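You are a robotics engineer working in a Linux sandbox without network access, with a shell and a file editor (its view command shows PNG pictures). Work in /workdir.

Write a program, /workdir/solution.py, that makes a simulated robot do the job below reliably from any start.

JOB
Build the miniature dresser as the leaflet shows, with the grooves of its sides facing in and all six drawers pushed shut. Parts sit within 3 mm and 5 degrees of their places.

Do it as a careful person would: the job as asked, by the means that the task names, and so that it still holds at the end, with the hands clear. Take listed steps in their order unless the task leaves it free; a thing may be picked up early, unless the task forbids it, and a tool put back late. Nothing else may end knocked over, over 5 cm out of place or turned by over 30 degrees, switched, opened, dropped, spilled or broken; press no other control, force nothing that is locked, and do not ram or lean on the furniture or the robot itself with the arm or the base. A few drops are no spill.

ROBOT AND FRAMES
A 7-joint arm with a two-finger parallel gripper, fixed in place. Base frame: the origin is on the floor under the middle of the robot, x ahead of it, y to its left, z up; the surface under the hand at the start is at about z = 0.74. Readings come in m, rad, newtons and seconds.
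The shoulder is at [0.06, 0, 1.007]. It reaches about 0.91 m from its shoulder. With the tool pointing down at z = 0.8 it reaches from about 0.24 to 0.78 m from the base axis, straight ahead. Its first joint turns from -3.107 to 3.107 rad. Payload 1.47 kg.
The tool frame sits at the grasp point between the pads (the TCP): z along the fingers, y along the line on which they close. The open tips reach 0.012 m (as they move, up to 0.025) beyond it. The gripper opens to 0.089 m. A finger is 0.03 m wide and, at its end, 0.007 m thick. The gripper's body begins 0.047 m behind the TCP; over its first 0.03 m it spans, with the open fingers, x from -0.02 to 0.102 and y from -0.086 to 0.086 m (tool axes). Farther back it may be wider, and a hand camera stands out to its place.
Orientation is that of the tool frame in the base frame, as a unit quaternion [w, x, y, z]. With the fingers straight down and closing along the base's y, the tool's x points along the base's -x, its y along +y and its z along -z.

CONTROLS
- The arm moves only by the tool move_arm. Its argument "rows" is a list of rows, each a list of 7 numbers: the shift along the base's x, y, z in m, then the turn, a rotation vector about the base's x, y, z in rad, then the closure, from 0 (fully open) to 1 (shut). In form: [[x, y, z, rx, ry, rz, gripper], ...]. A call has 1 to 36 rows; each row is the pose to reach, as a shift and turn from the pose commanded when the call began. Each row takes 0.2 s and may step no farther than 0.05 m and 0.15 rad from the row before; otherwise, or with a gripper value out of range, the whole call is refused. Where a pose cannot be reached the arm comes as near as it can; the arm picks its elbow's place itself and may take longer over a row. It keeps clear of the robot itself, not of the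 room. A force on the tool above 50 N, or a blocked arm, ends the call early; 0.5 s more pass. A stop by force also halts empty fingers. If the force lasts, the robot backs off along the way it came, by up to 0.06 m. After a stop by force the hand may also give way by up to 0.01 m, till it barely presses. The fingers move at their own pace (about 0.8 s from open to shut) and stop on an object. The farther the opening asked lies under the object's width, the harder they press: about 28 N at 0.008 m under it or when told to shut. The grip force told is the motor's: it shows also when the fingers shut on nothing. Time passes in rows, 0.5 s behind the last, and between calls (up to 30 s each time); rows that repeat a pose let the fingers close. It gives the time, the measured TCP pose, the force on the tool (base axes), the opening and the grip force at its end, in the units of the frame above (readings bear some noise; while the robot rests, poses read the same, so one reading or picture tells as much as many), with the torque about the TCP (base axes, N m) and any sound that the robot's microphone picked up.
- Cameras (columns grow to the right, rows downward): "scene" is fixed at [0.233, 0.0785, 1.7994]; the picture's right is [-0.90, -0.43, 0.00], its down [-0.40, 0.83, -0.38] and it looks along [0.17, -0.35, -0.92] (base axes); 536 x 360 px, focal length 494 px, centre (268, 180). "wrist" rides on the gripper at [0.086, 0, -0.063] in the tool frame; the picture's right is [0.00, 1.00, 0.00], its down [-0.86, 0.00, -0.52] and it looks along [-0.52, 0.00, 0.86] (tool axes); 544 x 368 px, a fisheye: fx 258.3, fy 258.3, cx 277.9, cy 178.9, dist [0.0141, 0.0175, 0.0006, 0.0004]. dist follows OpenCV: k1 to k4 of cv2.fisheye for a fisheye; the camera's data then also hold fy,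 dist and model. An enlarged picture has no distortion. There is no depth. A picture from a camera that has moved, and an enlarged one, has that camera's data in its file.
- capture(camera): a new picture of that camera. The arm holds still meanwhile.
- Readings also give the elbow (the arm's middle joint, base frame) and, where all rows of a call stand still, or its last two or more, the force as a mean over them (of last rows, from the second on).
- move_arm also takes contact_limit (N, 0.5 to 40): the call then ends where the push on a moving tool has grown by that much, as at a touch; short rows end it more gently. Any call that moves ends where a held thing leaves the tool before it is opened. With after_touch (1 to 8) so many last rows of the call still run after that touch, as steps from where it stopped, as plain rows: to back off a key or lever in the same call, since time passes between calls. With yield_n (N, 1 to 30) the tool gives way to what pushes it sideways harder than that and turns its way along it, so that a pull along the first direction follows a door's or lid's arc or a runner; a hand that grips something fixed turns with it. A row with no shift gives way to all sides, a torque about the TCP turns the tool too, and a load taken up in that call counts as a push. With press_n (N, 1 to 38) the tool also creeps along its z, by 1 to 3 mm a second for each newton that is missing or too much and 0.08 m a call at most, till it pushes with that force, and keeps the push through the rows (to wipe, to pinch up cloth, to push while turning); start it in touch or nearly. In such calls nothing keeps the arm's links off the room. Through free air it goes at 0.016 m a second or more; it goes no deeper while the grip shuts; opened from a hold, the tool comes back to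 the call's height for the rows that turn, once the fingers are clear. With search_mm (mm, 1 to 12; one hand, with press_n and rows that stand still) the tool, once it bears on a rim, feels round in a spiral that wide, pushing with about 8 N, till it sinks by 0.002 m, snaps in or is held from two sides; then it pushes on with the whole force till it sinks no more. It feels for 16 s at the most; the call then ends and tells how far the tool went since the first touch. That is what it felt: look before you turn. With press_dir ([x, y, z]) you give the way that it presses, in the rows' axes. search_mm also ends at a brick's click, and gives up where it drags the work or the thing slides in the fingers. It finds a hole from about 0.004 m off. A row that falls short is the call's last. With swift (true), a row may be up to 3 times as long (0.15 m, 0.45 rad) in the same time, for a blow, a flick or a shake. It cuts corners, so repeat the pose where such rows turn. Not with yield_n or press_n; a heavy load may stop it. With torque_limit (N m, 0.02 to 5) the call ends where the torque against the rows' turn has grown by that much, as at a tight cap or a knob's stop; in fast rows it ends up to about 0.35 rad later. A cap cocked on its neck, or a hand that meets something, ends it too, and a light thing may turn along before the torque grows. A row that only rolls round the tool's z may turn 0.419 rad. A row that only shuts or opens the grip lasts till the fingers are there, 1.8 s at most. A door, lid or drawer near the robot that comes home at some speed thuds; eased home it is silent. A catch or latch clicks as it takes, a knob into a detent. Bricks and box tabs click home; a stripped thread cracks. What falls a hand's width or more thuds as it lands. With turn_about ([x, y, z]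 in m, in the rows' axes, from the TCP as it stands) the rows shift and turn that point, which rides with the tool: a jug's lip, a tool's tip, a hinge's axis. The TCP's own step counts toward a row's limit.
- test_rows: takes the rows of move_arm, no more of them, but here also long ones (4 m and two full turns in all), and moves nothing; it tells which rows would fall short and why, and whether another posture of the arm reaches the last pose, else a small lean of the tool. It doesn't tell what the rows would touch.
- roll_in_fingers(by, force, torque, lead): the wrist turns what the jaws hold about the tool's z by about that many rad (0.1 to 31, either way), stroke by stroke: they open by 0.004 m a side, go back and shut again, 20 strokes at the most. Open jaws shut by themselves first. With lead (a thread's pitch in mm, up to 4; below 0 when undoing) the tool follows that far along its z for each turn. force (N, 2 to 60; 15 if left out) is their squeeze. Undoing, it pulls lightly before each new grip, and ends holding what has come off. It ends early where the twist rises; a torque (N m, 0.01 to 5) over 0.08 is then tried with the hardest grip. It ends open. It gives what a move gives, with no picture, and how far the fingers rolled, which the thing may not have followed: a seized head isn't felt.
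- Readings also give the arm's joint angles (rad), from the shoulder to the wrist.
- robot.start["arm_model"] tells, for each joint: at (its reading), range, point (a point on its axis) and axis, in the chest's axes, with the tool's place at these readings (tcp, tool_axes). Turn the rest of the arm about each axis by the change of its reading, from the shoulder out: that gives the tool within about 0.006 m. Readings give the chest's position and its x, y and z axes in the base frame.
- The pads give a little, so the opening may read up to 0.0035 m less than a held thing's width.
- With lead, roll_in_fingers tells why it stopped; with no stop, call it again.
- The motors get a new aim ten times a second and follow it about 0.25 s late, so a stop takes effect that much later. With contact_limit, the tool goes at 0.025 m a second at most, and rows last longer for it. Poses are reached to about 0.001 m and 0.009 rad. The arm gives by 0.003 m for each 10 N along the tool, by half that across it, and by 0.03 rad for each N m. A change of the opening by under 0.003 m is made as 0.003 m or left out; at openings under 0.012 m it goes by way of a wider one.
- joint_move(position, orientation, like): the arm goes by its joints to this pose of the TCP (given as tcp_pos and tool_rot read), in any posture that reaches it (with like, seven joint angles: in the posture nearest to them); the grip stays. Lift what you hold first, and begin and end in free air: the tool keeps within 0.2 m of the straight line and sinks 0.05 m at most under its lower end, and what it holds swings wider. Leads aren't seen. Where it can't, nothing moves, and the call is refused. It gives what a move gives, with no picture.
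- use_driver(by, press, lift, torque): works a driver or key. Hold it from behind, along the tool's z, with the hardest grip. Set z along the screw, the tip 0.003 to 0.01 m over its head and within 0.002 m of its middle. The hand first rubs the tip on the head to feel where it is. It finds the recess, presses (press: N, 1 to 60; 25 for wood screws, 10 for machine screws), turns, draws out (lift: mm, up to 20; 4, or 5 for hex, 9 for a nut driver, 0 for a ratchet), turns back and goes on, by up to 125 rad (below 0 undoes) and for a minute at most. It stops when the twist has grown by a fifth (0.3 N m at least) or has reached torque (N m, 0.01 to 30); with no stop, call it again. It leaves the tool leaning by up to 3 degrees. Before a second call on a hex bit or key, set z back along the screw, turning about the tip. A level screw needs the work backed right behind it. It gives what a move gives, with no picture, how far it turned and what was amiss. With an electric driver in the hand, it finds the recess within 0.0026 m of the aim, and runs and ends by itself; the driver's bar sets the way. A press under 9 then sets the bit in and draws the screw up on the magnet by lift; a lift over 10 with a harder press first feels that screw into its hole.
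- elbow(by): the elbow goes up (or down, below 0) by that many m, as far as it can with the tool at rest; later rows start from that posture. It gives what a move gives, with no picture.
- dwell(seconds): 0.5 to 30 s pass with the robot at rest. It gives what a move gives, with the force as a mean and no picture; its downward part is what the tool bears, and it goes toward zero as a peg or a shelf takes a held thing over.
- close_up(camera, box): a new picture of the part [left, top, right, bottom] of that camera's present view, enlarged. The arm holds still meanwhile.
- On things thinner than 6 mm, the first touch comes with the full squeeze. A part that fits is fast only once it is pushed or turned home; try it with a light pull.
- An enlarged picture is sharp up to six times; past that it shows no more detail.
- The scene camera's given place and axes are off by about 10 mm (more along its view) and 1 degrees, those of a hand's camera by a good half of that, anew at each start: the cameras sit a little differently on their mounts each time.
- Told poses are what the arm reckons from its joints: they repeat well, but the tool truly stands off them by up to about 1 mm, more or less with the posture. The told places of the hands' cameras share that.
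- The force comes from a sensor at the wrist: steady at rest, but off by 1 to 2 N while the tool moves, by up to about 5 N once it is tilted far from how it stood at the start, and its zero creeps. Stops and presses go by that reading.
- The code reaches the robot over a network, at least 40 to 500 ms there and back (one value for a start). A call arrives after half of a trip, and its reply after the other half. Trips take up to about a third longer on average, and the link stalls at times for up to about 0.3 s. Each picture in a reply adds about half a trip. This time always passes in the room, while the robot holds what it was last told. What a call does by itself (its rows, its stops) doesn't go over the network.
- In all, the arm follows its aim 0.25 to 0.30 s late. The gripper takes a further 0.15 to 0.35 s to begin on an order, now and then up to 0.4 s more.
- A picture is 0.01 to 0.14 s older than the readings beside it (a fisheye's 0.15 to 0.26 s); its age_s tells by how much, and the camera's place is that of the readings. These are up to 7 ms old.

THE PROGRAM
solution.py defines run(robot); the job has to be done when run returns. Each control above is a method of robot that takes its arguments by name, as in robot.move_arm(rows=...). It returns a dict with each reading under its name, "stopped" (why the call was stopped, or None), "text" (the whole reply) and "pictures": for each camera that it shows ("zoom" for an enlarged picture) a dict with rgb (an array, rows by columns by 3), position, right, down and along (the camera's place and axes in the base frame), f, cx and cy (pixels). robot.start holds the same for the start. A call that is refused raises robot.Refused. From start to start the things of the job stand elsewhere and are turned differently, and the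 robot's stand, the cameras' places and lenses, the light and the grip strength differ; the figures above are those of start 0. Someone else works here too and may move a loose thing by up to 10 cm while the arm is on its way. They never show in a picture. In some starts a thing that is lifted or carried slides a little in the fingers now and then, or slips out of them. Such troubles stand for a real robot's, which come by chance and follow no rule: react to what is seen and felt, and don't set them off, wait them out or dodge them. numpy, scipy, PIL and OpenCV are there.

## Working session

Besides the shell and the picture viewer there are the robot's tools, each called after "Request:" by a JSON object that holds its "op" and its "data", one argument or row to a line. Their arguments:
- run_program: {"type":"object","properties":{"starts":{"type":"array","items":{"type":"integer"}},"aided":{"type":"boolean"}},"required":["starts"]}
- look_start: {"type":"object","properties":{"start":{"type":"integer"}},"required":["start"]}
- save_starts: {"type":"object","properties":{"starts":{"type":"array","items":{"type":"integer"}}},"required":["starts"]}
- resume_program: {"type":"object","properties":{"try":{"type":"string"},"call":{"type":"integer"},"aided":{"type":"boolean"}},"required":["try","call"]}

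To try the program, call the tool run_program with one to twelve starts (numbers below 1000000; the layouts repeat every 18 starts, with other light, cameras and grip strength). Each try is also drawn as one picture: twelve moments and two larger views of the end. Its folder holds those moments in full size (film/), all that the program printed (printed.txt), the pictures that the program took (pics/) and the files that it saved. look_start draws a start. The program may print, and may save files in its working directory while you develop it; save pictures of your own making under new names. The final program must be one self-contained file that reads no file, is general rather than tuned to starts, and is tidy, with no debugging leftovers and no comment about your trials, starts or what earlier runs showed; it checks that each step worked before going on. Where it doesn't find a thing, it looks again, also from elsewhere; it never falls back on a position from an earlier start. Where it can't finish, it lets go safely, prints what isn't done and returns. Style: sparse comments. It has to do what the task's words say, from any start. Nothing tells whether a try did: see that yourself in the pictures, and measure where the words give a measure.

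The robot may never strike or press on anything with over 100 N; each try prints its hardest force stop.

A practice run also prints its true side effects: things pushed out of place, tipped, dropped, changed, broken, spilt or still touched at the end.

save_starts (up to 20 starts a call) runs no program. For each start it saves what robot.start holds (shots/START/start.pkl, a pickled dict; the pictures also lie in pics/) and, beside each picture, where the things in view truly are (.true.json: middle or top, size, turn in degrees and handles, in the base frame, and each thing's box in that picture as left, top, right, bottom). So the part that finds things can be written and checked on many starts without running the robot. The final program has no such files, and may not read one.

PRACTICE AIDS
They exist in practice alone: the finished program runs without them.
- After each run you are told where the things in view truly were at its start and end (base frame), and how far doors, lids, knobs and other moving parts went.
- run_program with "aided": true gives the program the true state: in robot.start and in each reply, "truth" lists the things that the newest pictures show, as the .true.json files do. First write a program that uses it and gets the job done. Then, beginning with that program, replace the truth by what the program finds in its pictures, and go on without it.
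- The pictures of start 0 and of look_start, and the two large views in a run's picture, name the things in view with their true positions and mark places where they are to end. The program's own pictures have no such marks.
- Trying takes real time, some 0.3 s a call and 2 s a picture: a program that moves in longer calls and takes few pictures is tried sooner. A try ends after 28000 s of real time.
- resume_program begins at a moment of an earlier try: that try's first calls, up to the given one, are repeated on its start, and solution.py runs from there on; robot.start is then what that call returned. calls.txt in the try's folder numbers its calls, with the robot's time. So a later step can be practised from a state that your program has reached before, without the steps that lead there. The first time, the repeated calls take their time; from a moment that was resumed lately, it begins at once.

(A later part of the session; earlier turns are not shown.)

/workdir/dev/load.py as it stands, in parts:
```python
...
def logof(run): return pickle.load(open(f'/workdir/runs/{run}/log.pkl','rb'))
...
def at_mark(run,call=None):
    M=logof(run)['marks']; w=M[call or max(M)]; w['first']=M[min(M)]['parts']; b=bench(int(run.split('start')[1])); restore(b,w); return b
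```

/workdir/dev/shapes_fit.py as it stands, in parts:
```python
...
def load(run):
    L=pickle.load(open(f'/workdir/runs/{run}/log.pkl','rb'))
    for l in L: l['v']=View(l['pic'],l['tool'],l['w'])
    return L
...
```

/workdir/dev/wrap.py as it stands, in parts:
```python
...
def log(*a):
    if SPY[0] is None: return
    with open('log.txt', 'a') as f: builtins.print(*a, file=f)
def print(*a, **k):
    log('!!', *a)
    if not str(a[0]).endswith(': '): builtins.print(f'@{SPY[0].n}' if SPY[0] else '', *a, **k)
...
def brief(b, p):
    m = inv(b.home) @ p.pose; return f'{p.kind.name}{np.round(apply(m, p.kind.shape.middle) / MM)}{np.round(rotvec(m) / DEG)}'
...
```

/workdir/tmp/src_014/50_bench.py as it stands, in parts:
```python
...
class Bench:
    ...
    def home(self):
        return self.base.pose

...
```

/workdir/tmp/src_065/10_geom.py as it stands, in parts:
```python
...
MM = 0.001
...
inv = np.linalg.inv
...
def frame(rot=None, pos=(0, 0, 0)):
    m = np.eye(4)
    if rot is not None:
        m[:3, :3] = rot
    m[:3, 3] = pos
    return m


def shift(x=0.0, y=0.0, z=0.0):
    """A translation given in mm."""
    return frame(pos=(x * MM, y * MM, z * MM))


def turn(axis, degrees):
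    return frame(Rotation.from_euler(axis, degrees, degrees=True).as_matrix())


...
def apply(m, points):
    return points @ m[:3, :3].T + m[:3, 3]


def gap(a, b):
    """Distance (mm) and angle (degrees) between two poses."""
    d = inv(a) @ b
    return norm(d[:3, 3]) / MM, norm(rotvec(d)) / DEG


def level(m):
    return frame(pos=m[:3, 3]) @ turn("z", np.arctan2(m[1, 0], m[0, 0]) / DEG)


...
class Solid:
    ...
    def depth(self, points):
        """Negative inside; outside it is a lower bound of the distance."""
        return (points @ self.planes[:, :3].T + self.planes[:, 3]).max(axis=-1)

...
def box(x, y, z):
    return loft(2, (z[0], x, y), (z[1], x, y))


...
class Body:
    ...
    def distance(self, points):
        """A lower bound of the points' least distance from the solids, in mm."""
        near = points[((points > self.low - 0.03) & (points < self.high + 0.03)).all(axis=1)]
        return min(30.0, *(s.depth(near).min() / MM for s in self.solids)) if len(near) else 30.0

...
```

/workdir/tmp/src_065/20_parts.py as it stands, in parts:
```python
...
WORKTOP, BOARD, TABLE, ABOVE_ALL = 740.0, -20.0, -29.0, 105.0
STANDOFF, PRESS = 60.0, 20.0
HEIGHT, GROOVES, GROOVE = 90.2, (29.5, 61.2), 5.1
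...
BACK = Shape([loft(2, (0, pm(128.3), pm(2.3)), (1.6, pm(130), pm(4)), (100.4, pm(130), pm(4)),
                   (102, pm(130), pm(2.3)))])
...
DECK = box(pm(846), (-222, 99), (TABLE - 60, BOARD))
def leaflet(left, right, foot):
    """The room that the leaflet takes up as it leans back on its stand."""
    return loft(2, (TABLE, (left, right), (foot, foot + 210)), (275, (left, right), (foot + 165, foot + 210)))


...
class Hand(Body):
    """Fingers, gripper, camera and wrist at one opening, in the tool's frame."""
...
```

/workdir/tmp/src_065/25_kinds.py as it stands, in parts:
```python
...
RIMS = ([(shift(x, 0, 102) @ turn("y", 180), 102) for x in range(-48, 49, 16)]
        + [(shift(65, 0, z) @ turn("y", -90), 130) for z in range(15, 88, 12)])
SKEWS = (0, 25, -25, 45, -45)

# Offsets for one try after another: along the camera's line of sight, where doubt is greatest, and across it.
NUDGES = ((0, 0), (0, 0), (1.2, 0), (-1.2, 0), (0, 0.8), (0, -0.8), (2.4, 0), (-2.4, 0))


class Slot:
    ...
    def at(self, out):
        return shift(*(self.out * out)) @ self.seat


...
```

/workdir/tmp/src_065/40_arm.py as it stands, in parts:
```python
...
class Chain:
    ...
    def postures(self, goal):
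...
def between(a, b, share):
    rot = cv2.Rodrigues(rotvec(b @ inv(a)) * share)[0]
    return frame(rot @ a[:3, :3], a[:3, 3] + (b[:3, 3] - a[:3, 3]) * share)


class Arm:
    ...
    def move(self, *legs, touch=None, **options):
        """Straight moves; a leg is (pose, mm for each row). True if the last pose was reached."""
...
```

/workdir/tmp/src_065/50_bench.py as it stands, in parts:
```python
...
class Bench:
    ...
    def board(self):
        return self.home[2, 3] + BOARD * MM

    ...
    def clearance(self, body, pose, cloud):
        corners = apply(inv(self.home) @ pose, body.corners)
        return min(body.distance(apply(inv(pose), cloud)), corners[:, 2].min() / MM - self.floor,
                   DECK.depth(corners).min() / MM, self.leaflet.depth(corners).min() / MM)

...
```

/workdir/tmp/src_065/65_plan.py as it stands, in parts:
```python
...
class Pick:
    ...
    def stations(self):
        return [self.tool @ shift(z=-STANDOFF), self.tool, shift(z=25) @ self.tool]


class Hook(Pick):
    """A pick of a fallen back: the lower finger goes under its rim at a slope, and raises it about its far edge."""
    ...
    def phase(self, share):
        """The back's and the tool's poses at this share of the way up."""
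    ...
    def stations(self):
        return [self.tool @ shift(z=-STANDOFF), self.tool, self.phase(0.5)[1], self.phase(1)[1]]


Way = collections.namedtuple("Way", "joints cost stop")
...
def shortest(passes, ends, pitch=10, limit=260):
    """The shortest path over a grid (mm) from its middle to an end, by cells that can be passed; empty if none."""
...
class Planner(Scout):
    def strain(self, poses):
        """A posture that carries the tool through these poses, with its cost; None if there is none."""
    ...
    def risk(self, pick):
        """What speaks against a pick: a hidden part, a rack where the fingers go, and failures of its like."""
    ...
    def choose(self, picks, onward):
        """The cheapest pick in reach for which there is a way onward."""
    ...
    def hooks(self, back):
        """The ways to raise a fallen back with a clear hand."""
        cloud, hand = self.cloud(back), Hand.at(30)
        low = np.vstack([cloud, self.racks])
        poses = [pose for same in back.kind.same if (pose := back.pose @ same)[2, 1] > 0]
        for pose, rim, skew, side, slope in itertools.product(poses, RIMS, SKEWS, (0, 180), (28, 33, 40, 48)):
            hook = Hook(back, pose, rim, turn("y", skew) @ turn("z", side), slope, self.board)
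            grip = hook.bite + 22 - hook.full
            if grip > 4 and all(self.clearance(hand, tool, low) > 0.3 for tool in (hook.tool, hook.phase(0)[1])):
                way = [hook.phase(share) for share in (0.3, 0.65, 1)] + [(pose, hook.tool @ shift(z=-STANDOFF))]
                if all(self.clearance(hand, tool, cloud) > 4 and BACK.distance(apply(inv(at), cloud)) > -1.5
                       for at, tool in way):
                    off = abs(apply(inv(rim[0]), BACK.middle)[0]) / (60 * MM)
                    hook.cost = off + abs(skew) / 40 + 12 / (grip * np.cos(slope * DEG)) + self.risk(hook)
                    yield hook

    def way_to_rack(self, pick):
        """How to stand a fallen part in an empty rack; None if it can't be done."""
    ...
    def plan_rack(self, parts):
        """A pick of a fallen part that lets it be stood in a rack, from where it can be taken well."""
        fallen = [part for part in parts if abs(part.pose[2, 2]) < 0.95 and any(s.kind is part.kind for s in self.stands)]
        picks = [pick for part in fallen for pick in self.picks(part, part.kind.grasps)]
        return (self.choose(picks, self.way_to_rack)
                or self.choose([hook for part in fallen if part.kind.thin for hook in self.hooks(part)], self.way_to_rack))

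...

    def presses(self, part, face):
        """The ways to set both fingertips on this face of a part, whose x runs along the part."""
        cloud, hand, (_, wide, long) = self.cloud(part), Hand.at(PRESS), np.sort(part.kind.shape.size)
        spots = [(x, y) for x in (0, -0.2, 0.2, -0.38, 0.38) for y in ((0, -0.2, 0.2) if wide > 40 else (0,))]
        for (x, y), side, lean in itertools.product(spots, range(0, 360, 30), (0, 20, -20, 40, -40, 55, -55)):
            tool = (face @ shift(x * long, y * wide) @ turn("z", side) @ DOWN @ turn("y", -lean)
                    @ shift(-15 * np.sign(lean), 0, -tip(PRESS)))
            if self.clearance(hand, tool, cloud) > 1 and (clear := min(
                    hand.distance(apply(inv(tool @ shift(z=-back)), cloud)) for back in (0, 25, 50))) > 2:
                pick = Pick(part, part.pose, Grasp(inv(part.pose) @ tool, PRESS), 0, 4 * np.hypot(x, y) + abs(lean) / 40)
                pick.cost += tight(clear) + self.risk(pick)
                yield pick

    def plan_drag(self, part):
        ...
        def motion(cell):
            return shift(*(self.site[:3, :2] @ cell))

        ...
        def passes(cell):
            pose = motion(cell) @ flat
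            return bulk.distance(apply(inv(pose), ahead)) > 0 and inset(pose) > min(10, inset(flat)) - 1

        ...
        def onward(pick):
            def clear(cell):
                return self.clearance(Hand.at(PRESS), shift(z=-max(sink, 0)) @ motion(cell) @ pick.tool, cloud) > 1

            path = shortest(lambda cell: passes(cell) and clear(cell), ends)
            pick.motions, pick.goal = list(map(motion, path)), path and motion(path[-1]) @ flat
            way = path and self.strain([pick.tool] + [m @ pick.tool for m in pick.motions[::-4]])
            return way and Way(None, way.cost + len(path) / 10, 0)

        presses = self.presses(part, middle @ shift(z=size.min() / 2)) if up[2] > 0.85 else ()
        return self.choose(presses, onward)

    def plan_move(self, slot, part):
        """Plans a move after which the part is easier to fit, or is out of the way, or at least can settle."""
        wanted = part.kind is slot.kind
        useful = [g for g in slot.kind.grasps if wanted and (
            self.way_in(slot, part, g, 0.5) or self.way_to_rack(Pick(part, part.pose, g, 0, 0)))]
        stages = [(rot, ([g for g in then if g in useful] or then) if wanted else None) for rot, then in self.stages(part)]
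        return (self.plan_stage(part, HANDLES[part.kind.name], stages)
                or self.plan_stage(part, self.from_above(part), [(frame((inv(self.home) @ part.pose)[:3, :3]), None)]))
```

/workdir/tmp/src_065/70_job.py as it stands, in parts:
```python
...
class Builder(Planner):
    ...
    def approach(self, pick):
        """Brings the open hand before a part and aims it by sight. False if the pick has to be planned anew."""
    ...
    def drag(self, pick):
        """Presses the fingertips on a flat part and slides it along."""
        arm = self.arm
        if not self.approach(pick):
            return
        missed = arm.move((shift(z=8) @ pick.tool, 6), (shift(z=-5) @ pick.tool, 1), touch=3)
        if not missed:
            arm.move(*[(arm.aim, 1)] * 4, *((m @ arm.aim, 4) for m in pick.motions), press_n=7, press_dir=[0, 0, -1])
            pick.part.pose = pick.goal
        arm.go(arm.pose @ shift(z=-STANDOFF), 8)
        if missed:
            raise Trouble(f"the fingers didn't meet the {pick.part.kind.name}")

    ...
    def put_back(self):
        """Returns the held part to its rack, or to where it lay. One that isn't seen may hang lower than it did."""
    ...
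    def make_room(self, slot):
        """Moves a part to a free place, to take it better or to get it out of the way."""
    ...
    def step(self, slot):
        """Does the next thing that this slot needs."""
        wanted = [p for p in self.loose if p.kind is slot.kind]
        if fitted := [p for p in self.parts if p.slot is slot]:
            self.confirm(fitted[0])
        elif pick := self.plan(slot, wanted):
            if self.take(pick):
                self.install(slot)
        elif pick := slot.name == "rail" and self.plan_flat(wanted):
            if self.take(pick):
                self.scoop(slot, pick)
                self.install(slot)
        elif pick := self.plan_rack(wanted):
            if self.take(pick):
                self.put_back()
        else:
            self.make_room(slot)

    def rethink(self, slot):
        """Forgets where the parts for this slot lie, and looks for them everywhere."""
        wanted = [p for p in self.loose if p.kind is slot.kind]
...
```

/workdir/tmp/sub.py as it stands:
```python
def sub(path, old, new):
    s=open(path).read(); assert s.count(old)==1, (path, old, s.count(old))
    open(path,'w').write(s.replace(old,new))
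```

```bash
cd /workdir && cat src/30_vision.py src/35_search.py
```

```text
# ---------------------------------------------------------------- pictures

class View:
    """A picture with its camera's pose in the base frame and, for the wrist camera, the tool's."""

    def __init__(self, picture, tool=None, opening=0.0):
        self.rgb, self.tool, self.opening = picture["rgb"], tool, opening
        self.f, self.centre = picture["f"], np.array([picture["cx"], picture["cy"]]) - 0.5
        self.fisheye = np.array(picture["dist"]) if picture.get("model") == "fisheye" else None
        rot = Rotation.from_matrix(np.c_[picture["right"], picture["down"], picture["along"]]).as_matrix()
        self.told = self.pose = frame(rot, picture["position"])
        self.size = np.array(self.rgb.shape[1::-1])
        self.smooth = cv2.GaussianBlur(self.rgb.astype(np.float32), (0, 0), 0.7)

    def mounted(self, error):
        """The camera's pose once the error of its mount (tool frame) is allowed for."""
        return self.tool @ error @ inv(self.tool) @ self.told

    def pixels(self, points):
        """Pixels of points given in the camera's frame."""
        if self.fisheye is None:
            return points[:, :2] / points[:, 2:].clip(1e-3) * self.f + self.centre
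        r = norm(points[:, :2], axis=1).clip(1e-9)
        t = np.arctan2(r, points[:, 2])
        t = t * (1 + sum(k * t ** (2 * i + 2) for i, k in enumerate(self.fisheye)))
        return points[:, :2] * (t / r)[:, None] * self.f + self.centre

    def project(self, points):
        return self.pixels(apply(inv(self.pose), np.atleast_2d(points)))

    def within(self, pixels, margin=3):
        ok = ((pixels > margin) & (pixels < self.size - 1 - margin)).all(axis=-1)
        if self.fisheye is not None:
            ok &= norm(pixels - self.centre, axis=-1) < 1.05 * self.f
        return ok

    def sample(self, pixels):
        flat = pixels.reshape(pixels.shape[0], -1, 2).astype(np.float32)
        colours = cv2.remap(self.smooth, flat, None, cv2.INTER_LINEAR, borderMode=cv2.BORDER_REPLICATE)
        return colours.reshape(*pixels.shape[:-1], 3)


class Trace:
    """The visible edge pieces of a shape in one view, with the picture's edges found across each."""

    def __init__(self, view, shape, seen_from, covers, reach):
        self.view, self.reach = view, reach
        eye = inv(seen_from)[:3, 3]
        pixels = view.pixels(apply(seen_from, shape.points))
        step = view.pixels(apply(seen_from, shape.points + MM * shape.along)) - pixels
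        scale = norm(step, axis=1)
        stride = np.round(7 / scale.clip(0.3)).clip(1).astype(int)
        index = np.flatnonzero((shape.rank % stride == 0) & (scale > 0.25) & view.within(pixels))
        index = index[~shape.hides(eye, shape.points[index])]
        for other, seen in covers:
            back = inv(seen)
            index = index[~other.hides(back[:3, 3], apply(back @ seen_from, shape.points[index]))]
        self.points, self.pixels = shape.points[index], pixels[index]
        self.group = shape.group[index]
        tangent = step[index] / scale[index, None]
        self.normal = tangent[:, ::-1] * [-1, 1]
        beyond = np.einsum("nkd,nd->nk", shape.around[index], self.points - eye).argmax(axis=1)
        outline = ~shape.wood[index, beyond]
        self.weight = np.where(outline, 1.0, np.interp(shape.bend[index], (20, 28, 50, 55), (0.02, 0.35, 0.35, 0.6)))
        self.weight *= np.where(shape.wood[index].mean(axis=1) > 0.5, 0.4, 1.0)
        self.weight *= np.minimum(1, (shape.length * scale)[index] / 5)
        apart = self.pixels[:, None] - self.pixels
        in_line = (np.abs((apart * self.normal).sum(axis=2)) < 1.5) & (np.abs(self.normal @ self.normal.T) > 0.97)
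        self.weight /= (in_line * (1 - norm(apart, axis=2) / 7).clip(0)).sum(axis=1).clip(1)
        self.pull = self.weight * shape.stress[self.group]
        self.strength = self.place = np.zeros((0, 2 * reach + 1))
        if len(index):
            self.scan(tangent, np.minimum(3.0, 0.5 * (scale * stride)[index]))

    def scan(self, tangent, half):
        offsets = np.arange(-self.reach - 2, self.reach + 3)
        grid = (self.pixels[:, None, None] + offsets[:, None, None] * self.normal[:, None, None]
                + np.linspace(-1, 1, 5)[:, None] * (tangent * half[:, None])[:, None, None])
        colour = self.view.sample(grid).mean(axis=2)
        slope = norm(colour[:, 2:] - colour[:, :-2], axis=2)
        level = (colour[:, 2:] + colour[:, :-2]).mean(axis=2) / 2
        left, mid, right = slope[:, :-2], slope[:, 1:-1], slope[:, 2:]
        contrast = (mid - 1.5).clip(0) / (level[:, 1:-1] + 25)
        peak = (mid > left) & (mid >= right) & self.view.within(grid[:, 2:-2, 2], 1)
        self.strength = peak * contrast ** 2 / (contrast ** 2 + 0.09 ** 2)
        self.place = offsets[2:-2] + peak * 0.5 * (right - left) / (2 * mid - left - right).clip(1e-6)

    def offsets(self, seen_from):
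        return ((self.view.pixels(apply(seen_from, self.points)) - self.pixels) * self.normal).sum(axis=1)


class Fit:
    """Fits parameters to pictures. Each sight is (view, shape, parameters -> pose in the camera, covers)."""

    def __init__(self, sights, sigma, start=None, search=True):
        self.sights, self.sigma = sights, np.asarray(sigma, float)
        self.d = np.zeros(len(self.sigma)) if start is None else np.array(start, float)
        self.support = self.balance = self.evidence = 0.0
        if search and self.trace(None):
            self.search()
            if self.trace(6):
                self.search(0.25)
        for widths in ((2.5, 1.8, 1.3), (1.3, 1.0, 0.8, 0.8)):
            if self.trace(7):
                for width in widths:
                    self.refine(width)

    def trace(self, reach):
        """Looks across the edges as they now lie, and takes their motion as linear in the parameters."""
        traces, rates = [], []
        nudges = 0.01 * np.diag(self.sigma)
        if not self.sights or reach is None and not self.trace(1):
            return False
        if reach is None:
            reach = int(np.clip(3 * np.percentile(norm(self.rate, axis=1), 90), 6, 90))
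        for view, shape, seen_from, covers in self.sights:
            t = Trace(view, shape, seen_from(self.d), covers, reach)
            traces.append(t)
            rates.append(np.transpose([t.offsets(seen_from(self.d + n)) for n in nudges]) * 100)
        self.traces, self.reach, self.rate, self.at = traces, reach, np.vstack(rates), self.d / self.sigma
        self.strength, self.place, self.weight, self.pull, self.group = (
            np.concatenate(column) for column in zip(*((t.strength, t.place, t.weight, t.pull, t.group) for t in traces)))
        self.count = len(self.weight)
        return self.count >= 8

    def table(self, width):
        """For each edge piece and offset, how well a picture edge bears it out."""
        best = self.strength.copy()
        for k in range(1, int(2.5 * width) + 1):
            fade = np.exp(-0.5 * (k / width) ** 2)
            best[:, k:] = np.maximum(best[:, k:], fade * self.strength[:, :-k])
            best[:, :-k] = np.maximum(best[:, :-k], fade * self.strength[:, k:])
        return np.pad(best * self.pull[:, None], ((0, 0), (1, 1))).astype(np.float32)

    def search(self, size=1.0):
        """Random search that narrows down on several of its best guesses at once."""
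        rng = np.random.default_rng(0)
        rows = np.arange(0, self.count, 1 + self.count // 350)
        rate, n = self.rate[rows], len(self.at)
        gain, axes = np.linalg.eigh(rate.T @ rate / len(rows))
        pixels = np.sqrt(gain.clip(1e-9))
        width = max(1.0, min(self.reach / 8, size * pixels.max() / 2.5))
        steps = np.minimum(1.3 * size, self.reach / 2 / pixels)
        seeds, each = self.at[None], 6000
        while True:
            guesses = seeds[:, None] + (rng.normal(size=(len(seeds), each, n)) * steps) @ axes.T
            guesses = np.vstack([seeds, guesses.reshape(-1, n)])
            cells = np.rint((guesses - self.at) @ rate.T).astype(int).clip(-self.reach - 1, self.reach + 1)
            score = self.table(width)[rows, cells + self.reach + 1].sum(axis=1) / self.pull[rows].sum()
            order = np.argsort(0.004 * (guesses ** 2).sum(axis=1) - score)[:300]
            seeds = guesses[order[:1]]
            for g in guesses[order]:
                if len(seeds) < 10 and norm((seeds - g) @ axes * pixels, axis=1).min() > 1.5 * width:
                    seeds = np.vstack([seeds, g])
            if width < 0.8:
                break
            steps, each, width = np.minimum(0.7 * size, 0.8 * width / pixels), 350, 0.75 * width
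        self.d = seeds[0] * self.sigma

    def refine(self, width):
        x = self.d / self.sigma
        miss = self.place - (self.rate @ (x - self.at))[:, None]
        vote = self.strength * np.exp(-0.5 * (miss / width) ** 2)
        best = np.arange(self.count), vote.argmax(axis=1)
        miss, vote = miss[best], vote[best]
        w = vote * self.pull / 2.0 ** 2
        information = self.rate.T @ (self.rate * w[:, None]) + np.eye(len(x))
        self.d = (x + np.linalg.solve(information, self.rate.T @ (w * miss) - x)) * self.sigma
        self.support = float(vote @ self.weight / self.weight.sum())
        self.evidence = float((np.sqrt(vote) - 0.4) @ self.weight)
        votes, totals = (np.bincount(self.group, w, 3) for w in (vote * self.weight, self.weight))
        self.balance = float(np.exp(np.log((votes + 0.5) / (totals + 3)).mean()))


def widen(fit, sigma, *stages):
    """Fits with narrow doubt, then with that of each stage (below, margin, sigma) if the support is below its mark.

    A wider fit is kept only if it does better by the margin.
    """
    best = fit(sigma)
    for below, margin, wider in stages:
        if best.support < below and (other := fit(wider)).support > best.support + margin:
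            best = other
    return best


# ---------------------------------------------------------------- finding things

def resting(shape, rot, lift=0.0):
    """The pose of a shape that rests with this turn on the board, or this far (mm) above it."""
    x, y, _ = apply(rot, shape.middle)
    return frame(pos=(-x, -y, (BOARD + lift) * MM - apply(rot, shape.corners)[:, 2].min())) @ rot


class Template:
    """A resting shape's edges as seen from above, in three groups by their direction."""

    LAYER = 4.5

    def __init__(self, shape, rot, lift=0.0):
        self.rest = resting(shape, rot, lift)
        eyes = [apply(inv(self.rest), np.array([0.13 * np.cos(a), 0.13 * np.sin(a), 0.33])) for a in np.arange(8) * 0.785]
        index = np.flatnonzero((shape.rank % (6 if shape.radius > 0.05 else 5) == 0) & (shape.bend > 40))
        seen = np.mean([~shape.hides(eye, shape.points[index]) for eye in eyes], axis=0)
        seen *= np.where(shape.wood[index].mean(axis=1) > 0.5, 0.4, 1.0)
        index, seen = index[seen > 0.3], seen[seen > 0.3]
        points, along = apply(self.rest, shape.points[index]) / MM, shape.along[index] @ rot[:3, :3].T
        self.upright = np.abs(along[:, 2]) > 0.8
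        layer = (points[:, 2] - BOARD) / self.LAYER
        self.layer = np.rint(np.where(self.upright, 4 * np.rint(layer / 4), layer)).astype(int)
        self.points, self.angle = points[:, :2], np.arctan2(along[:, 1], along[:, 0])
        self.group = np.abs(along).argmax(axis=1)
        totals = np.bincount(self.group, seen, 3)
        self.weight, self.power = seen / totals[self.group], np.sqrt(totals) / np.sqrt(totals).sum()
        self.radius = norm(self.points, axis=1).max()


class Chart:
    """The edges of several views laid onto level planes over an area (mm, in the frame `home`)."""

    def __init__(self, views, home, area, pitch=2.0):
        self.views, self.home, self.pitch, self.layers = views, home, pitch, {}
        self.xs, self.ys = (np.arange(a, b, pitch) for a, b in area)
        self.tensors = [self.tensor(view) for view in views]

    def tensor(self, view):
        """For each pixel: how surely it lies on an edge, times the edge's direction; and whether it counts."""
        height = view.pose[2, 3] - self.home[2, 3]
        scale = view.f * MM * max(0.5, -view.pose[2, 2]) / height
        light = np.log(view.smooth + 25)
        gx, gy = (cv2.Sobel(light, cv2.CV_32F, *order, scale=0.25) for order in ((1, 0), (0, 1)))
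        tensor = np.dstack([(a * b).mean(axis=2) for a, b in ((gx, gx), (gx, gy), (gy, gy))])
        tensor /= tensor[..., :1] + tensor[..., 2:] + 0.07 ** 2
        tensor = cv2.GaussianBlur(tensor, (0, 0), max(0.4, 0.45 * self.pitch * scale))
        valid = view.within(np.dstack(np.meshgrid(*map(np.arange, view.size)))).astype(np.uint8)
        for solid in Hand.at(view.opening).shown.solids if view.tool is not None else ():
            outline = view.project(apply(view.tool, solid.points)).clip(-3000, 3000).astype(np.int32)
            cv2.fillConvexPoly(valid, cv2.convexHull(outline), 0)
        return np.dstack([tensor, cv2.erode(valid, np.ones((7, 7)))]).astype(np.float32)

    def layer(self, index):
        """Evidence at one height: for level edges (two maps, by twice their angle) and for upright ones."""
        if index not in self.layers:
            x, y = np.meshgrid(self.xs, self.ys)
            points = np.stack([x, y, 0 * x + BOARD + index * Template.LAYER], axis=-1) * MM
            total, count = np.zeros((3, *x.shape), np.float32), 0.1
            for view, tensor in zip(self.views, self.tensors):
                pixels = view.project(apply(self.home, points.reshape(-1, 3))).reshape(*x.shape, 2)
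                pixels = pixels.clip(-1e4, 1e4).astype(np.float32)
                a, b, c, valid = np.moveaxis(cv2.remap(tensor, pixels, None, cv2.INTER_LINEAR), -1, 0)
                (uy, vy), (ux, vx) = (np.moveaxis(np.gradient(pixels, axis=k), -1, 0) for k in (0, 1))
                xx, xy, yy = (a * p * r + b * (p * s + q * r) + c * q * s
                              for p, q, r, s in ((ux, vx, ux, vx), (ux, vx, uy, vy), (uy, vy, uy, vy)))
                gain = valid * (a + c) / (xx + yy + 1e-9)
                cos, sin = (yy - xx) * gain, -2 * xy * gain
                eye = apply(inv(self.home), view.pose[:3, 3]) / MM
                ray = 2 * np.arctan2(y - eye[1], x - eye[0])
                total += [cos, sin, cos * np.cos(ray) + sin * np.sin(ray)]
                count = count + valid
            self.layers[index] = (total / count).astype(np.float32)
        return self.layers[index]

    def find(self, template, count):
        """The best places for a template, as (score, pose)."""
        edge = int(template.radius / self.pitch) + 2
        maps = {k: np.pad(self.layer(k), ((0, 0), (edge, edge), (edge, edge))) for k in set(template.layer)}
        rows, columns = len(self.ys), len(self.xs)
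        best, yaws = np.full((rows, columns), -1, np.float32), np.zeros((rows, columns))
        for yaw in np.linspace(0, 2 * np.pi, 4 * int(template.radius / self.pitch + 1), endpoint=False):
            rot = np.array([[np.cos(yaw), -np.sin(yaw)], [np.sin(yaw), np.cos(yaw)]])
            cells = np.rint(template.points @ rot.T / self.pitch).astype(int) + edge
            angle = 2 * (template.angle + yaw)
            gains = np.c_[np.cos(angle), np.sin(angle), 0 * angle]
            gains = np.where(template.upright[:, None], [0, 0, 1], gains) * template.weight[:, None]
            sums = np.zeros((3, rows, columns), np.float32)
            for (i, j), layer, gain, group in zip(cells, template.layer, gains, template.group):
                for k in np.flatnonzero(np.abs(gain) > 0.1 * np.abs(gain).max()):
                    cv2.scaleAdd(maps[layer][k, j:j + rows, i:i + columns], gain[k], sums[group], sums[group])
            score = np.exp(np.tensordot(template.power.astype(np.float32), np.log(sums.clip(0.01)), 1))
            yaws[score > best] = yaw
            best = np.maximum(best, score)
        found = []
        for _ in range(count):
            j, i = np.unravel_index(best.argmax(), best.shape)
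            pose = self.home @ shift(self.xs[i], self.ys[j]) @ turn("z", yaws[j, i] / DEG) @ template.rest
            found.append((float(best[j, i]), pose))
            cv2.circle(best, (int(i), int(j)), int(22 / self.pitch), -1, -1)
        return found
```

```bash
cd /workdir && cat tmp/sub.py && python3 - <<'EOF'
import sys; sys.path.insert(0,'tmp')
from sub import sub
sub('src/25_kinds.py', '''SKEWS = (0, 25, -25, 45, -45)
''', '''SKEWS = (0, 25, -25, 45, -45)

# A frame on the rear rim of a lying back, and the places along the board between its rack and the base, and over the rack.
REAR = shift(0, -2, 102) @ turn("x", 90)
BESIDE_RACK, OVER_RACK = -147, -215
''')
sub('src/65_plan.py', '''    def presses(self, part, face):
        """The ways to set both fingertips on this face of a part, whose x runs along the part."""
        cloud, hand, (_, wide, long) = self.cloud(part), Hand.at(PRESS), np.sort(part.kind.shape.size)
        spots = [(x, y) for x in (0, -0.2, 0.2, -0.38, 0.38) for y in ((0, -0.2, 0.2) if wide > 40 else (0,))]
        for (x, y), side, lean in itertools.product(spots, range(0, 360, 30), (0, 20, -20, 40, -40, 55, -55)):
''', '''    def presses(self, part, face, across, sides=range(0, 360, 30), leans=(0, 20, -20, 40, -40, 55, -55)):
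        """The ways to set both fingertips on this face of a part, whose x runs along the part."""
        cloud, hand, (_, wide, long) = self.cloud(part), Hand.at(PRESS), np.sort(part.kind.shape.size)
        for x, y, side, lean in itertools.product((0, -0.2, 0.2, -0.38, 0.38), across, sides, leans):
''')
sub('src/65_plan.py', '''            path = shortest(lambda cell: passes(cell) and clear(cell), ends)
            pick.motions, pick.goal = list(map(motion, path)), path and motion(path[-1]) @ flat
            way = path and self.strain([pick.tool] + [m @ pick.tool for m in pick.motions[::-4]])
            return way and Way(None, way.cost + len(path) / 10, 0)

        presses = self.presses(part, middle @ shift(z=size.min() / 2)) if up[2] > 0.85 else ()
        return self.choose(presses, onward)
''', '''            path = shortest(lambda cell: passes(cell) and clear(cell), ends)
            pick.path, pick.goal = [motion(cell) @ pick.tool for cell in path], path and motion(path[-1]) @ flat
            way = path and self.strain([pick.tool] + pick.path[::-4])
            return way and Way(None, way.cost + len(path) / 10, 0)

        across = (0, -0.2, 0.2) if np.median(size) > 40 else (0,)
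        return up[2] > 0.85 and self.choose(self.presses(part, middle @ shift(z=size.min() / 2), across), onward)

    def plan_prop(self, back):
        """A drag that helps a back which has fallen towards the leaflet, where no finger gets under it.

        The first brings it beside its rack, to overhang the board. The second presses on the overhang, which raises
        its front, and slides that over the rack.
        """
        rim = max((inv(self.home) @ back.pose @ same @ REAR for same in back.kind.same), key=np.trace)
        if rim[1, 1] < 0.85 or rim[1, 3] < 70 * MM:
            return None
        edge, cloud = DECK.points[:, 1].max() / MM, self.cloud(back)
        overhang = min(self.leaflet.points[:, 1].min() / MM + 5 - edge, 25)
        goal = shift(BESIDE_RACK, edge + overhang, BOARD + 4)
        if np.any(np.greater(gap(rim, goal), (6, 4))):
            face = rim @ shift(y=-68)
            stops = [shift(BESIDE_RACK, face[1, 3] / MM), goal @ shift(y=-68)]
            presses = self.presses(back, self.home @ face, (0,))
        else:
            face = rim @ shift(y=-11)
            stops = [shift(x, edge + overhang - 11) for x in (BESIDE_RACK, OVER_RACK)]
            presses = self.presses(back, self.home @ face, (0,), (180,), (-45, -50, -55))
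            goal = shift(OVER_RACK, edge, BOARD) @ turn("x", -12) @ shift(0, overhang, 4)

        def onward(pick):
            motions = [frame(stop[:3, :3], (*stop[:2, 3], face[2, 3])) @ inv(level(face)) for stop in stops]
            pick.path = [self.home @ motion @ inv(self.home) @ pick.tool for motion in motions]
            pick.goal, poses = self.home @ goal @ inv(REAR), [pick.tool] + pick.path
            clear = min(self.clearance(Hand.at(PRESS), between(a, b, share), cloud)
                        for a, b in zip(poses, pick.path) for share in (0.25, 0.5, 0.75, 1))
            return clear > 0 and self.strain(poses)

        return self.choose(presses, onward)
''')
sub('src/70_job.py', '''        arm = self.arm
        if not self.approach(pick):
            return
        missed = arm.move((shift(z=8) @ pick.tool, 6), (shift(z=-5) @ pick.tool, 1), touch=3)
        if not missed:
            arm.move(*[(arm.aim, 1)] * 4, *((m @ arm.aim, 4) for m in pick.motions), press_n=7, press_dir=[0, 0, -1])
''', '''        arm, planned = self.arm, pick.tool
        if not self.approach(pick):
            return
        missed = arm.move((shift(z=8) @ pick.tool, 6), (shift(z=-13) @ pick.tool, 1), touch=3)
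        if not missed:
            sunk = shift(z=(arm.aim - planned)[2, 3] / MM)
            arm.move(*[(arm.aim, 1)] * 4, *((sunk @ pose, 4) for pose in pick.path), press_n=7, press_dir=[0, 0, -1])
''')
sub('src/70_job.py', '''                self.put_back()
        else:
            self.make_room(slot)
''', '''                self.put_back()
        elif pick := slot.name == "back" and wanted and self.plan_prop(wanted[0]):
            self.drag(pick)
        else:
            self.make_room(slot)
''')
EOF
./mk.sh dev/wrap.py && cat > tmp/t_prop.py <<'EOF'
from dev.load import *
for a in sys.argv[1:]:
    run,k=a.split(':'); b=at_mark(run,int(k)); b.floor=TABLE
    back=[p for p in b.loose if p.kind.name=='back'][0]
    for i in range(4):
        t=time.time(); h=b.plan_rack([back]); p=h or b.plan_prop(back)
        print(a,brief(b,back),p and (type(p).__name__,round(p.cost,1),np.round((inv(b.home)@p.tool)[:3,3]/MM),np.round((inv(b.home)@p.tool)[:3,2],2),p.joints),f'{time.time()-t:.0f}s')
        if h or not p: break
        back.pose=p.goal
EOF
python3 -m tmp.t_prop 065_start146:197 058_start128:223 033_start90:667 036_start103:201 036_start90:206 036_start92:211 2>&1 | tail -40
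```

```text
def sub(path, old, new):
    s=open(path).read(); assert s.count(old)==1, (path, old, s.count(old))
    open(path,'w').write(s.replace(old,new))
2430 solution.py
 065_start146:197 back[-168.   92.   -1.][  -3. -146.  102.] ('Pick', np.float64(0.6), array([-169.,   67.,   19.]), array([ 0.01,  0.35, -0.94]), array([ 0.81,  0.4 , -0.07,  1.98, -0.43,  0.55,  2.18])) 3s
 065_start146:197 back[-147.   68.  -18.][-90.  -0.   0.] ('Pick', np.float64(2.0), array([-147.,  101.,   12.]), array([ 0.  ,  0.71, -0.71]), array([ 0.84,  0.4 , -0.13,  2.11, -1.55,  0.45,  2.14])) 0s
 065_start146:197 back[-215.   69.  -12.][-102.   -0.   -0.] ('Pick', np.float64(0.4), array([-215.,   58.,   18.]), array([ 0.  , -0.21, -0.98]), array([0.65, 0.84, 0.02, 1.14, 0.12, 1.33, 1.69])) 3s
 065_start146:197 back[-147.   68.  -18.][-90.  -0.   0.] ('Pick', np.float64(2.0), array([-147.,  101.,   12.]), array([ 0.  ,  0.71, -0.71]), array([ 0.84,  0.4 , -0.13,  2.11, -1.55,  0.45,  2.14])) 0s
 058_start128:223 back[-172.   93.   -1.][110.  -1.  -1.] ('Pick', np.float64(0.6), array([-173.,   68.,   19.]), array([ 0.01,  0.34, -0.94]), array([ 0.8 ,  0.41, -0.07,  1.96, -0.41,  0.56,  2.14])) 3s
 058_start128:223 back[-147.   66.  -18.][-90.   0.   0.] ('Pick', np.float64(2.0), array([-147.,   99.,   12.]), array([ 0.  ,  0.71, -0.71]), array([ 0.84,  0.4 , -0.12,  2.11, -1.55,  0.45,  2.15])) 0s
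 058_start128:223 back[-215.   67.  -11.][-102.   -0.   -0.] ('Pick', np.float64(0.4), array([-215.,   56.,   19.]), array([-0.  , -0.21, -0.98]), array([0.66, 0.83, 0.02, 1.14, 0.12, 1.33, 1.69])) 3s
 058_start128:223 back[-147.   66.  -18.][-90.   0.   0.] ('Pick', np.float64(2.0), array([-147.,   99.,   12.]), array([ 0.  ,  0.71, -0.71]), array([ 0.84,  0.4 , -0.12,  2.11, -1.55,  0.45,  2.15])) 0s
 033_start90:667 back[ 22.  85. -18.][-89.  -1.   0.] None 2s
 036_start103:201 back[-78.  82.  -6.][   1. -110. -141.] ('Pick', np.float64(2.0), array([-100.,   53.,   18.]), array([ 0.16, -0.05, -0.99]), array([ 0.39,  0.3 , -0.01,  2.01, -0.16,  0.95, -0.04])) 2s
 036_start103:201 back[-147.   66.  -18.][-90.   0.   0.] ('Pick', np.float64(1.7), array([-147.,   99.,   12.]), array([ 0.  ,  0.71, -0.71]), array([ 0.36,  0.2 ,  0.06,  2.37, -2.08,  0.35,  2.4 ])) 0s
 036_start103:201 back[-215.   67.  -11.][-102.    0.    0.] ('Hook', np.float64(2.0), array([-215.,   12.,   17.]), array([ 0.  ,  0.77, -0.64]), array([ 0.75,  0.11,  0.03,  2.54, -1.88,  0.6 ,  0.94])) 3s
 036_start90:206 back[-59.  84. -19.][90.  0.  0.] ('Pick', np.float64(2.0), array([-108.,   67.,    8.]), array([ 0., -0., -1.]), array([-0.49,  0.47, -0.  ,  1.8 , -0.01,  0.87,  0.29])) 2s
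 036_start90:206 back[-147.   73.  -18.][-90.  -0.   0.] ('Pick', np.float64(1.9), array([-147.,  103.,   12.]), array([ 0.  ,  0.77, -0.64]), array([-0.41,  0.37,  0.01,  2.17, -2.21,  0.38,  2.5 ])) 0s
 036_start90:206 back[-215.   74.  -13.][-102.   -0.   -0.] ('Pick', np.float64(0.4), array([-215.,   63.,   17.]), array([ 0.  , -0.21, -0.98]), array([-0.37,  0.78,  0.01,  1.24,  0.08,  1.31,  1.97])) 3s
 036_start90:206 back[-147.   73.  -18.][-90.  -0.   0.] ('Pick', np.float64(1.9), array([-147.,  103.,   12.]), array([ 0.  ,  0.77, -0.64]), array([-0.41,  0.37,  0.01,  2.17, -2.21,  0.38,  2.5 ])) 0s
 036_start92:211 back[-128.   83.   -7.][  -0.  141. -112.] ('Pick', np.float64(0.6), array([-128.,   60.,   16.]), array([-0.  ,  0.23, -0.97]), array([ 0.69,  0.35, -0.03,  2.03, -0.23,  0.59,  1.36])) 2s
 036_start92:211 back[-147.   66.  -18.][-90.  -0.   0.] ('Pick', np.float64(2.0), array([-147.,   99.,   12.]), array([ 0.  ,  0.71, -0.71]), array([ 0.84,  0.4 , -0.12,  2.11, -1.56,  0.45,  2.16])) 0s
 036_start92:211 back[-215.   67.  -11.][-102.    0.   -0.] ('Pick', np.float64(0.4), array([-215.,   56.,   19.]), array([ 0.  , -0.21, -0.98]), array([0.66, 0.83, 0.02, 1.16, 0.12, 1.32, 1.68])) 3s
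 036_start92:211 back[-147.   66.  -18.][-90.  -0.   0.] ('Pick', np.float64(2.0), array([-147.,   99.,   12.]), array([ 0.  ,  0.71, -0.71]), array([ 0.84,  0.4 , -0.12,  2.11, -1.56,  0.45,  2.16])) 0s
```

```bash
cd /workdir && cat > tmp/t_hook3.py <<'EOF'
from dev.load import *
import collections
def analyse(b,back):
    cloud, hand = b.cloud(back), Hand.at(30); low=np.vstack([cloud,b.racks])
    print(brief(b,back),'pen',round(BACK.distance(apply(inv(back.pose),cloud)),1), 'rack', round(BACK.distance(apply(inv(back.pose),b.racks)),1))
    poses = [pose for same in back.kind.same if (pose := back.pose @ same)[2, 1] > 0]
    C=collections.Counter()
    for (i,pose), (j,rim), skew, side, slope in itertools.product(enumerate(poses), enumerate(RIMS), SKEWS, (0, 180), (28, 33, 40, 48)):
        hook = Hook(back, pose, rim, turn("y", skew) @ turn("z", side), slope, b.board)
        grip = hook.bite + 22 - hook.full
        key=(i,'long' if j<7 else 'short')
        if grip<=4: C[key,'grip']+=1; continue
        if not all(b.clearance(hand, tool, low) > 0.3 for tool in (hook.tool, hook.phase(0)[1])): C[key,'start']+=1; continue
        way = [hook.phase(share) for share in (0.3, 0.65, 1)] + [(pose, hook.tool @ shift(z=-STANDOFF))]
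        if not all(b.clearance(hand, tool, cloud) > 4 for at,tool in way): C[key,'hand way']+=1; continue
        if not all(BACK.distance(apply(inv(at), cloud)) > -1.5 for at,tool in way): C[key,'back way']+=1; continue
        if not b.strain(hook.stations()):
            C[key,'reach',tuple(len(b.arm.chain.postures(s)) for s in hook.stations())]+=1; continue
        if not b.way_to_rack(hook): C[key,'rack']+=1; continue
        if b.risk(hook)==np.inf: C[key,'risk']+=1; continue
        C[key,'ok']+=1
    print('  ',*(f'{k} {C[k]}\n  ' for k in sorted(C)))
if __name__=='__main__':
  for a in sys.argv[1:]:
    run,k=a.split(':'); b=at_mark(run,int(k)); b.floor=TABLE
    back=[p for p in b.loose if p.kind.name=='back'][0]
    back.pose=b.home@shift(OVER_RACK, 99, BOARD) @ turn("x", -12) @ shift(0, 20, 4)@inv(REAR)
    analyse(b,back)
EOF
python3 -m tmp.t_hook3 065_start146:197 036_start90:206 036_start103:201
```

```text
 back[-215.   69.  -12.][-102.   -0.   -0.] pen -0.9 rack -0.5
    ((0, 'long'), 'back way') 34
   ((0, 'long'), 'grip') 56
   ((0, 'long'), 'hand way') 4
   ((0, 'long'), 'start') 186
   ((0, 'short'), 'grip') 222
   ((0, 'short'), 'start') 58
   ((1, 'long'), 'grip') 280
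   ((1, 'short'), 'grip') 222
   ((1, 'short'), 'start') 58
  
 back[-215.   69.  -12.][-102.   -0.   -0.] pen -1.9 rack -1.7
    ((0, 'long'), 'back way') 64
   ((0, 'long'), 'grip') 56
   ((0, 'long'), 'hand way') 2
   ((0, 'long'), 'start') 158
   ((0, 'short'), 'grip') 222
   ((0, 'short'), 'start') 58
   ((1, 'long'), 'grip') 280
   ((1, 'short'), 'grip') 222
   ((1, 'short'), 'start') 58
  
 back[-215.   69.  -12.][-102.    0.    0.] pen -1.7 rack -1.7
    ((0, 'long'), 'back way') 86
   ((0, 'long'), 'grip') 56
   ((0, 'long'), 'hand way') 3
   ((0, 'long'), 'start') 135
   ((0, 'short'), 'grip') 222
   ((0, 'short'), 'start') 58
   ((1, 'long'), 'grip') 280
   ((1, 'short'), 'grip') 222
   ((1, 'short'), 'start') 58
  
```

```bash
cd /workdir && python3 - <<'EOF'
import sys; sys.path.insert(0,'tmp')
from sub import sub
sub('src/65_plan.py', '''        low = np.vstack([cloud, self.racks])
        poses = [pose for same''', '''        low, high = np.vstack([cloud, self.racks]), cloud[cloud[:, 2] > self.board + 8 * MM]
        poses = [pose for same''')
sub('src/65_plan.py', "BACK.distance(apply(inv(at), cloud)) > -1.5", "BACK.distance(apply(inv(at), high)) > -1.5")
EOF
sed -i 's/BACK.distance(apply(inv(at), cloud)) > -1.5/BACK.distance(apply(inv(at), cloud[cloud[:,2]>b.board+8*MM])) > -1.5/' tmp/t_hook3.py
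./mk.sh dev/wrap.py && python3 -m tmp.t_hook3 065_start146:197 036_start90:206 036_start103:201 065_start152:$(python3 -c "
import pickle;M=pickle.load(open('runs/065_start152/log.pkl','rb'))['marks'];print([k for k in sorted(M) if len(M[k]['done'])==3][0])")
```

```text
2430 solution.py
 back[-215.   69.  -12.][-102.   -0.   -0.] pen -0.9 rack -0.5
    ((0, 'long'), 'grip') 56
   ((0, 'long'), 'hand way') 4
   ((0, 'long'), 'ok') 23
   ((0, 'long'), 'reach', (0, 0, 0, 0)) 1
   ((0, 'long'), 'reach', (0, 1, 1, 1)) 2
   ((0, 'long'), 'reach', (1, 1, 2, 1)) 4
   ((0, 'long'), 'reach', (1, 2, 2, 1)) 2
   ((0, 'long'), 'reach', (2, 2, 2, 0)) 2
   ((0, 'long'), 'start') 186
   ((0, 'short'), 'grip') 222
   ((0, 'short'), 'start') 58
   ((1, 'long'), 'grip') 280
   ((1, 'short'), 'grip') 222
   ((1, 'short'), 'start') 58
  
 back[-215.   69.  -12.][-102.   -0.   -0.] pen -1.9 rack -1.7
    ((0, 'long'), 'back way') 64
   ((0, 'long'), 'grip') 56
   ((0, 'long'), 'hand way') 2
   ((0, 'long'), 'start') 158
   ((0, 'short'), 'grip') 222
   ((0, 'short'), 'start') 58
   ((1, 'long'), 'grip') 280
   ((1, 'short'), 'grip') 222
   ((1, 'short'), 'start') 58
  
 back[-215.   69.  -12.][-102.    0.    0.] pen -1.7 rack -1.7
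    ((0, 'long'), 'grip') 56
   ((0, 'long'), 'hand way') 3
   ((0, 'long'), 'ok') 61
   ((0, 'long'), 'reach', (0, 1, 1, 1)) 2
   ((0, 'long'), 'reach', (1, 1, 1, 1)) 14
   ((0, 'long'), 'reach', (1, 1, 2, 1)) 8
   ((0, 'long'), 'reach', (1, 2, 1, 1)) 1
   ((0, 'long'), 'start') 135
   ((0, 'short'), 'grip') 222
   ((0, 'short'), 'start') 58
   ((1, 'long'), 'grip') 280
   ((1, 'short'), 'grip') 222
   ((1, 'short'), 'start') 58
  
 back[-215.   69.  -12.][-102.   -0.    0.] pen -1.8 rack -0.9
    ((0, 'long'), 'back way') 54
   ((0, 'long'), 'grip') 56
   ((0, 'long'), 'hand way') 5
   ((0, 'long'), 'start') 165
   ((0, 'short'), 'grip') 222
   ((0, 'short'), 'start') 58
   ((1, 'long'), 'grip') 280
   ((1, 'short'), 'grip') 222
   ((1, 'short'), 'start') 58
  
```

```bash
cd /workdir && cat > tmp/t_x.py <<'EOF'
from dev.load import *
for run,k in (('036_start90',206),('065_start152',None)):
    M=logof(run)['marks']; k=k or [k for k in sorted(M) if len(M[k]['done'])==3][0]
    b=at_mark(run,k); back=[p for p in b.loose if p.kind.name=='back'][0]
    back.pose=b.home@shift(OVER_RACK, 99, BOARD) @ turn("x", -12) @ shift(0, 20, 4)@inv(REAR)
    c=b.cloud(back); d=BACK.solids[0].depth(apply(inv(back.pose),c)); print(np.round(apply(inv(b.home),c[d<0])/MM), b.leaflet.points.min(0)/MM)
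    print([brief(b,p) for p in b.parts])
EOF
python3 -m tmp.t_x
```

```text
 [[-162.   33.   -4.]
 [-157.   30.   -2.]
 [-159.   33.   -5.]
 [-159.   22.    0.]
 [-153.   33.   -5.]] [-290.  134.  -29.]
 ['drawer[210.  71.  -6.][-0. -0. -4.]', 'top[-175. -156.   -7.][ -0. 180.  -0.]', 'drawer[ 300. -236.   -9.][   1.   24. -173.]', 'drawer[-139.    6.   -7.][  0.  -0. -93.]', 'drawer[406. -73.  -8.][ 0.  0. 50.]', 'divider[-0. -3. 44.][-0. -0.  0.]', 'rail[-335. -137.   -5.][ -0.  -0. 180.]', 'side[-61.  -3.  44.][-0. -0.  0.]', 'shelf[ 214. -159.   -8.][0. 0. 0.]', 'shelf[ 374. -159.   -8.][  -1.    2. -180.]', 'drawer[233. -56.  -7.][ -0.  -0. -15.]', 'side[61. -3. 44.][   0.   -0. -180.]', 'shelf[ 294. -159.   -8.][179.   0.  -1.]', 'drawer[382.  45.  -8.][  0.   0. 150.]', 'shelf[ 134. -158.   -9.][   0. -180.    0.]', 'back[-215.   69.  -12.][-102.   -0.   -0.]']
 [[-157.   83.  -15.]
 [-154.   37.   -7.]
 [-152.   35.   -3.]
 [-154.   78.  -14.]
 [-151.   40.   -6.]
 [-151.   80.  -15.]
 [-157.   80.  -15.]
 [-156.   69.  -10.]
 [-156.   63.  -10.]
 [-155.   57.  -10.]
 [-155.   52.  -10.]
 [-154.   41.   -5.]] [-238.    116.31  -29.  ]
 ['drawer[359. -39.  -7.][ 0. -0. 36.]', 'drawer[264. -38.  -7.][ 0.  0. 96.]', 'divider[-0. -3. 44.][-0. -0.  0.]', 'side[61. -3. 44.][   0.    0. -180.]', 'drawer[254.  70.  -6.][0. 0. 6.]', 'top[-175. -157.   -7.][-0.  0. -0.]', 'drawer[417.  60.  -7.][ 0.  0. 88.]', 'rail[-335. -139.   -5.][-1.  0.  0.]', 'side[-61.  -3.  44.][-0. -0.  0.]', 'shelf[ 215. -158.   -8.][ 1.  0. -0.]', 'drawer[-130.   61.   -7.][   0.   -0. -176.]', 'drawer[124. -71.  -7.][  -0.   -0. -161.]', 'shelf[ 135. -158.   -8.][  0.  -1. 180.]', 'shelf[ 375. -157.   -9.][  -1.    1. -180.]', 'back[-215.   69.  -12.][-102.   -0.    0.]', 'shelf[ 295. -157.   -8.][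   0. -180.   -2.]']
```

```bash
cd /workdir && python3 - <<'EOF'
import sys; sys.path.insert(0,'tmp')
from sub import sub
sub('src/65_plan.py', '''        if rim[1, 1] < 0.85 or rim[1, 3] < 70 * MM:
            return None
''', '''        lane = box((OVER_RACK - 65, max(rim[0, 3] / MM, BESIDE_RACK) + 65), (10, 140), (TABLE, HEIGHT))
        others = [apply(inv(self.home) @ p.pose, p.kind.bulk.skin) for p in self.loose if p is not back]
        if rim[1, 1] < 0.85 or rim[1, 3] < 70 * MM or any(lane.depth(points).min() < 0 for points in others):
            return None
''')
sub('src/65_plan.py', "presses = self.presses(back, self.home @ face, (0,))\n", "presses = self.presses(back, self.home @ face, (0, 0.2))\n")
EOF
./mk.sh dev/wrap.py && python3 -m tmp.t_prop 065_start146:197 033_start90:667 036_start103:201 036_start92:211 2>&1 | tail -40;  ./mk.sh dev/wrap.py dev/x_next.py; python3 dev/resume.py 065_start146 197
```

```text
2432 solution.py
 065_start146:197 back[-168.   92.   -1.][  -3. -146.  102.] ('Pick', np.float64(0.6), array([-169.,   67.,   19.]), array([ 0.01,  0.35, -0.94]), array([ 0.81,  0.4 , -0.07,  1.98, -0.43,  0.55,  2.18])) 5s
 065_start146:197 back[-147.   68.  -18.][-90.  -0.   0.] ('Pick', np.float64(2.0), array([-147.,  101.,   12.]), array([ 0.  ,  0.71, -0.71]), array([ 0.84,  0.4 , -0.13,  2.11, -1.55,  0.45,  2.14])) 0s
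 065_start146:197 back[-215.   69.  -12.][-102.   -0.   -0.] ('Hook', np.float64(2.3), array([-199.,   14.,   16.]), array([ 0.  ,  0.77, -0.64]), array([ 1.04,  0.37, -0.05,  2.18, -1.53,  0.69,  0.75])) 2s
 033_start90:667 back[ 22.  85. -18.][-89.  -1.   0.] None 0s
 036_start103:201 back[-78.  82.  -6.][   1. -110. -141.] ('Pick', np.float64(2.0), array([-100.,   53.,   18.]), array([ 0.16, -0.05, -0.99]), array([ 0.39,  0.3 , -0.01,  2.01, -0.16,  0.95, -0.04])) 4s
 036_start103:201 back[-147.   66.  -18.][-90.   0.   0.] ('Pick', np.float64(1.7), array([-147.,   99.,   12.]), array([ 0.  ,  0.71, -0.71]), array([ 0.36,  0.2 ,  0.06,  2.37, -2.08,  0.35,  2.4 ])) 0s
 036_start103:201 back[-215.   67.  -11.][-102.    0.    0.] ('Hook', np.float64(2.0), array([-215.,   12.,   17.]), array([ 0.  ,  0.77, -0.64]), array([ 0.75,  0.11,  0.03,  2.54, -1.88,  0.6 ,  0.94])) 3s
 036_start92:211 back[-128.   83.   -7.][  -0.  141. -112.] ('Pick', np.float64(0.6), array([-128.,   60.,   16.]), array([-0.  ,  0.23, -0.97]), array([ 0.69,  0.35, -0.03,  2.03, -0.23,  0.59,  1.36])) 4s
 036_start92:211 back[-147.   66.  -18.][-90.  -0.   0.] ('Pick', np.float64(2.0), array([-147.,   99.,   12.]), array([ 0.  ,  0.71, -0.71]), array([ 0.84,  0.4 , -0.12,  2.11, -1.56,  0.45,  2.16])) 0s
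 036_start92:211 back[-215.   67.  -11.][-102.    0.   -0.] ('Hook', np.float64(2.0), array([-215.,   12.,   16.]), array([ 0.  ,  0.77, -0.64]), array([ 1.08,  0.4 , -0.06,  2.14, -1.5 ,  0.7 ,  0.74])) 3s
2437 solution.py
```

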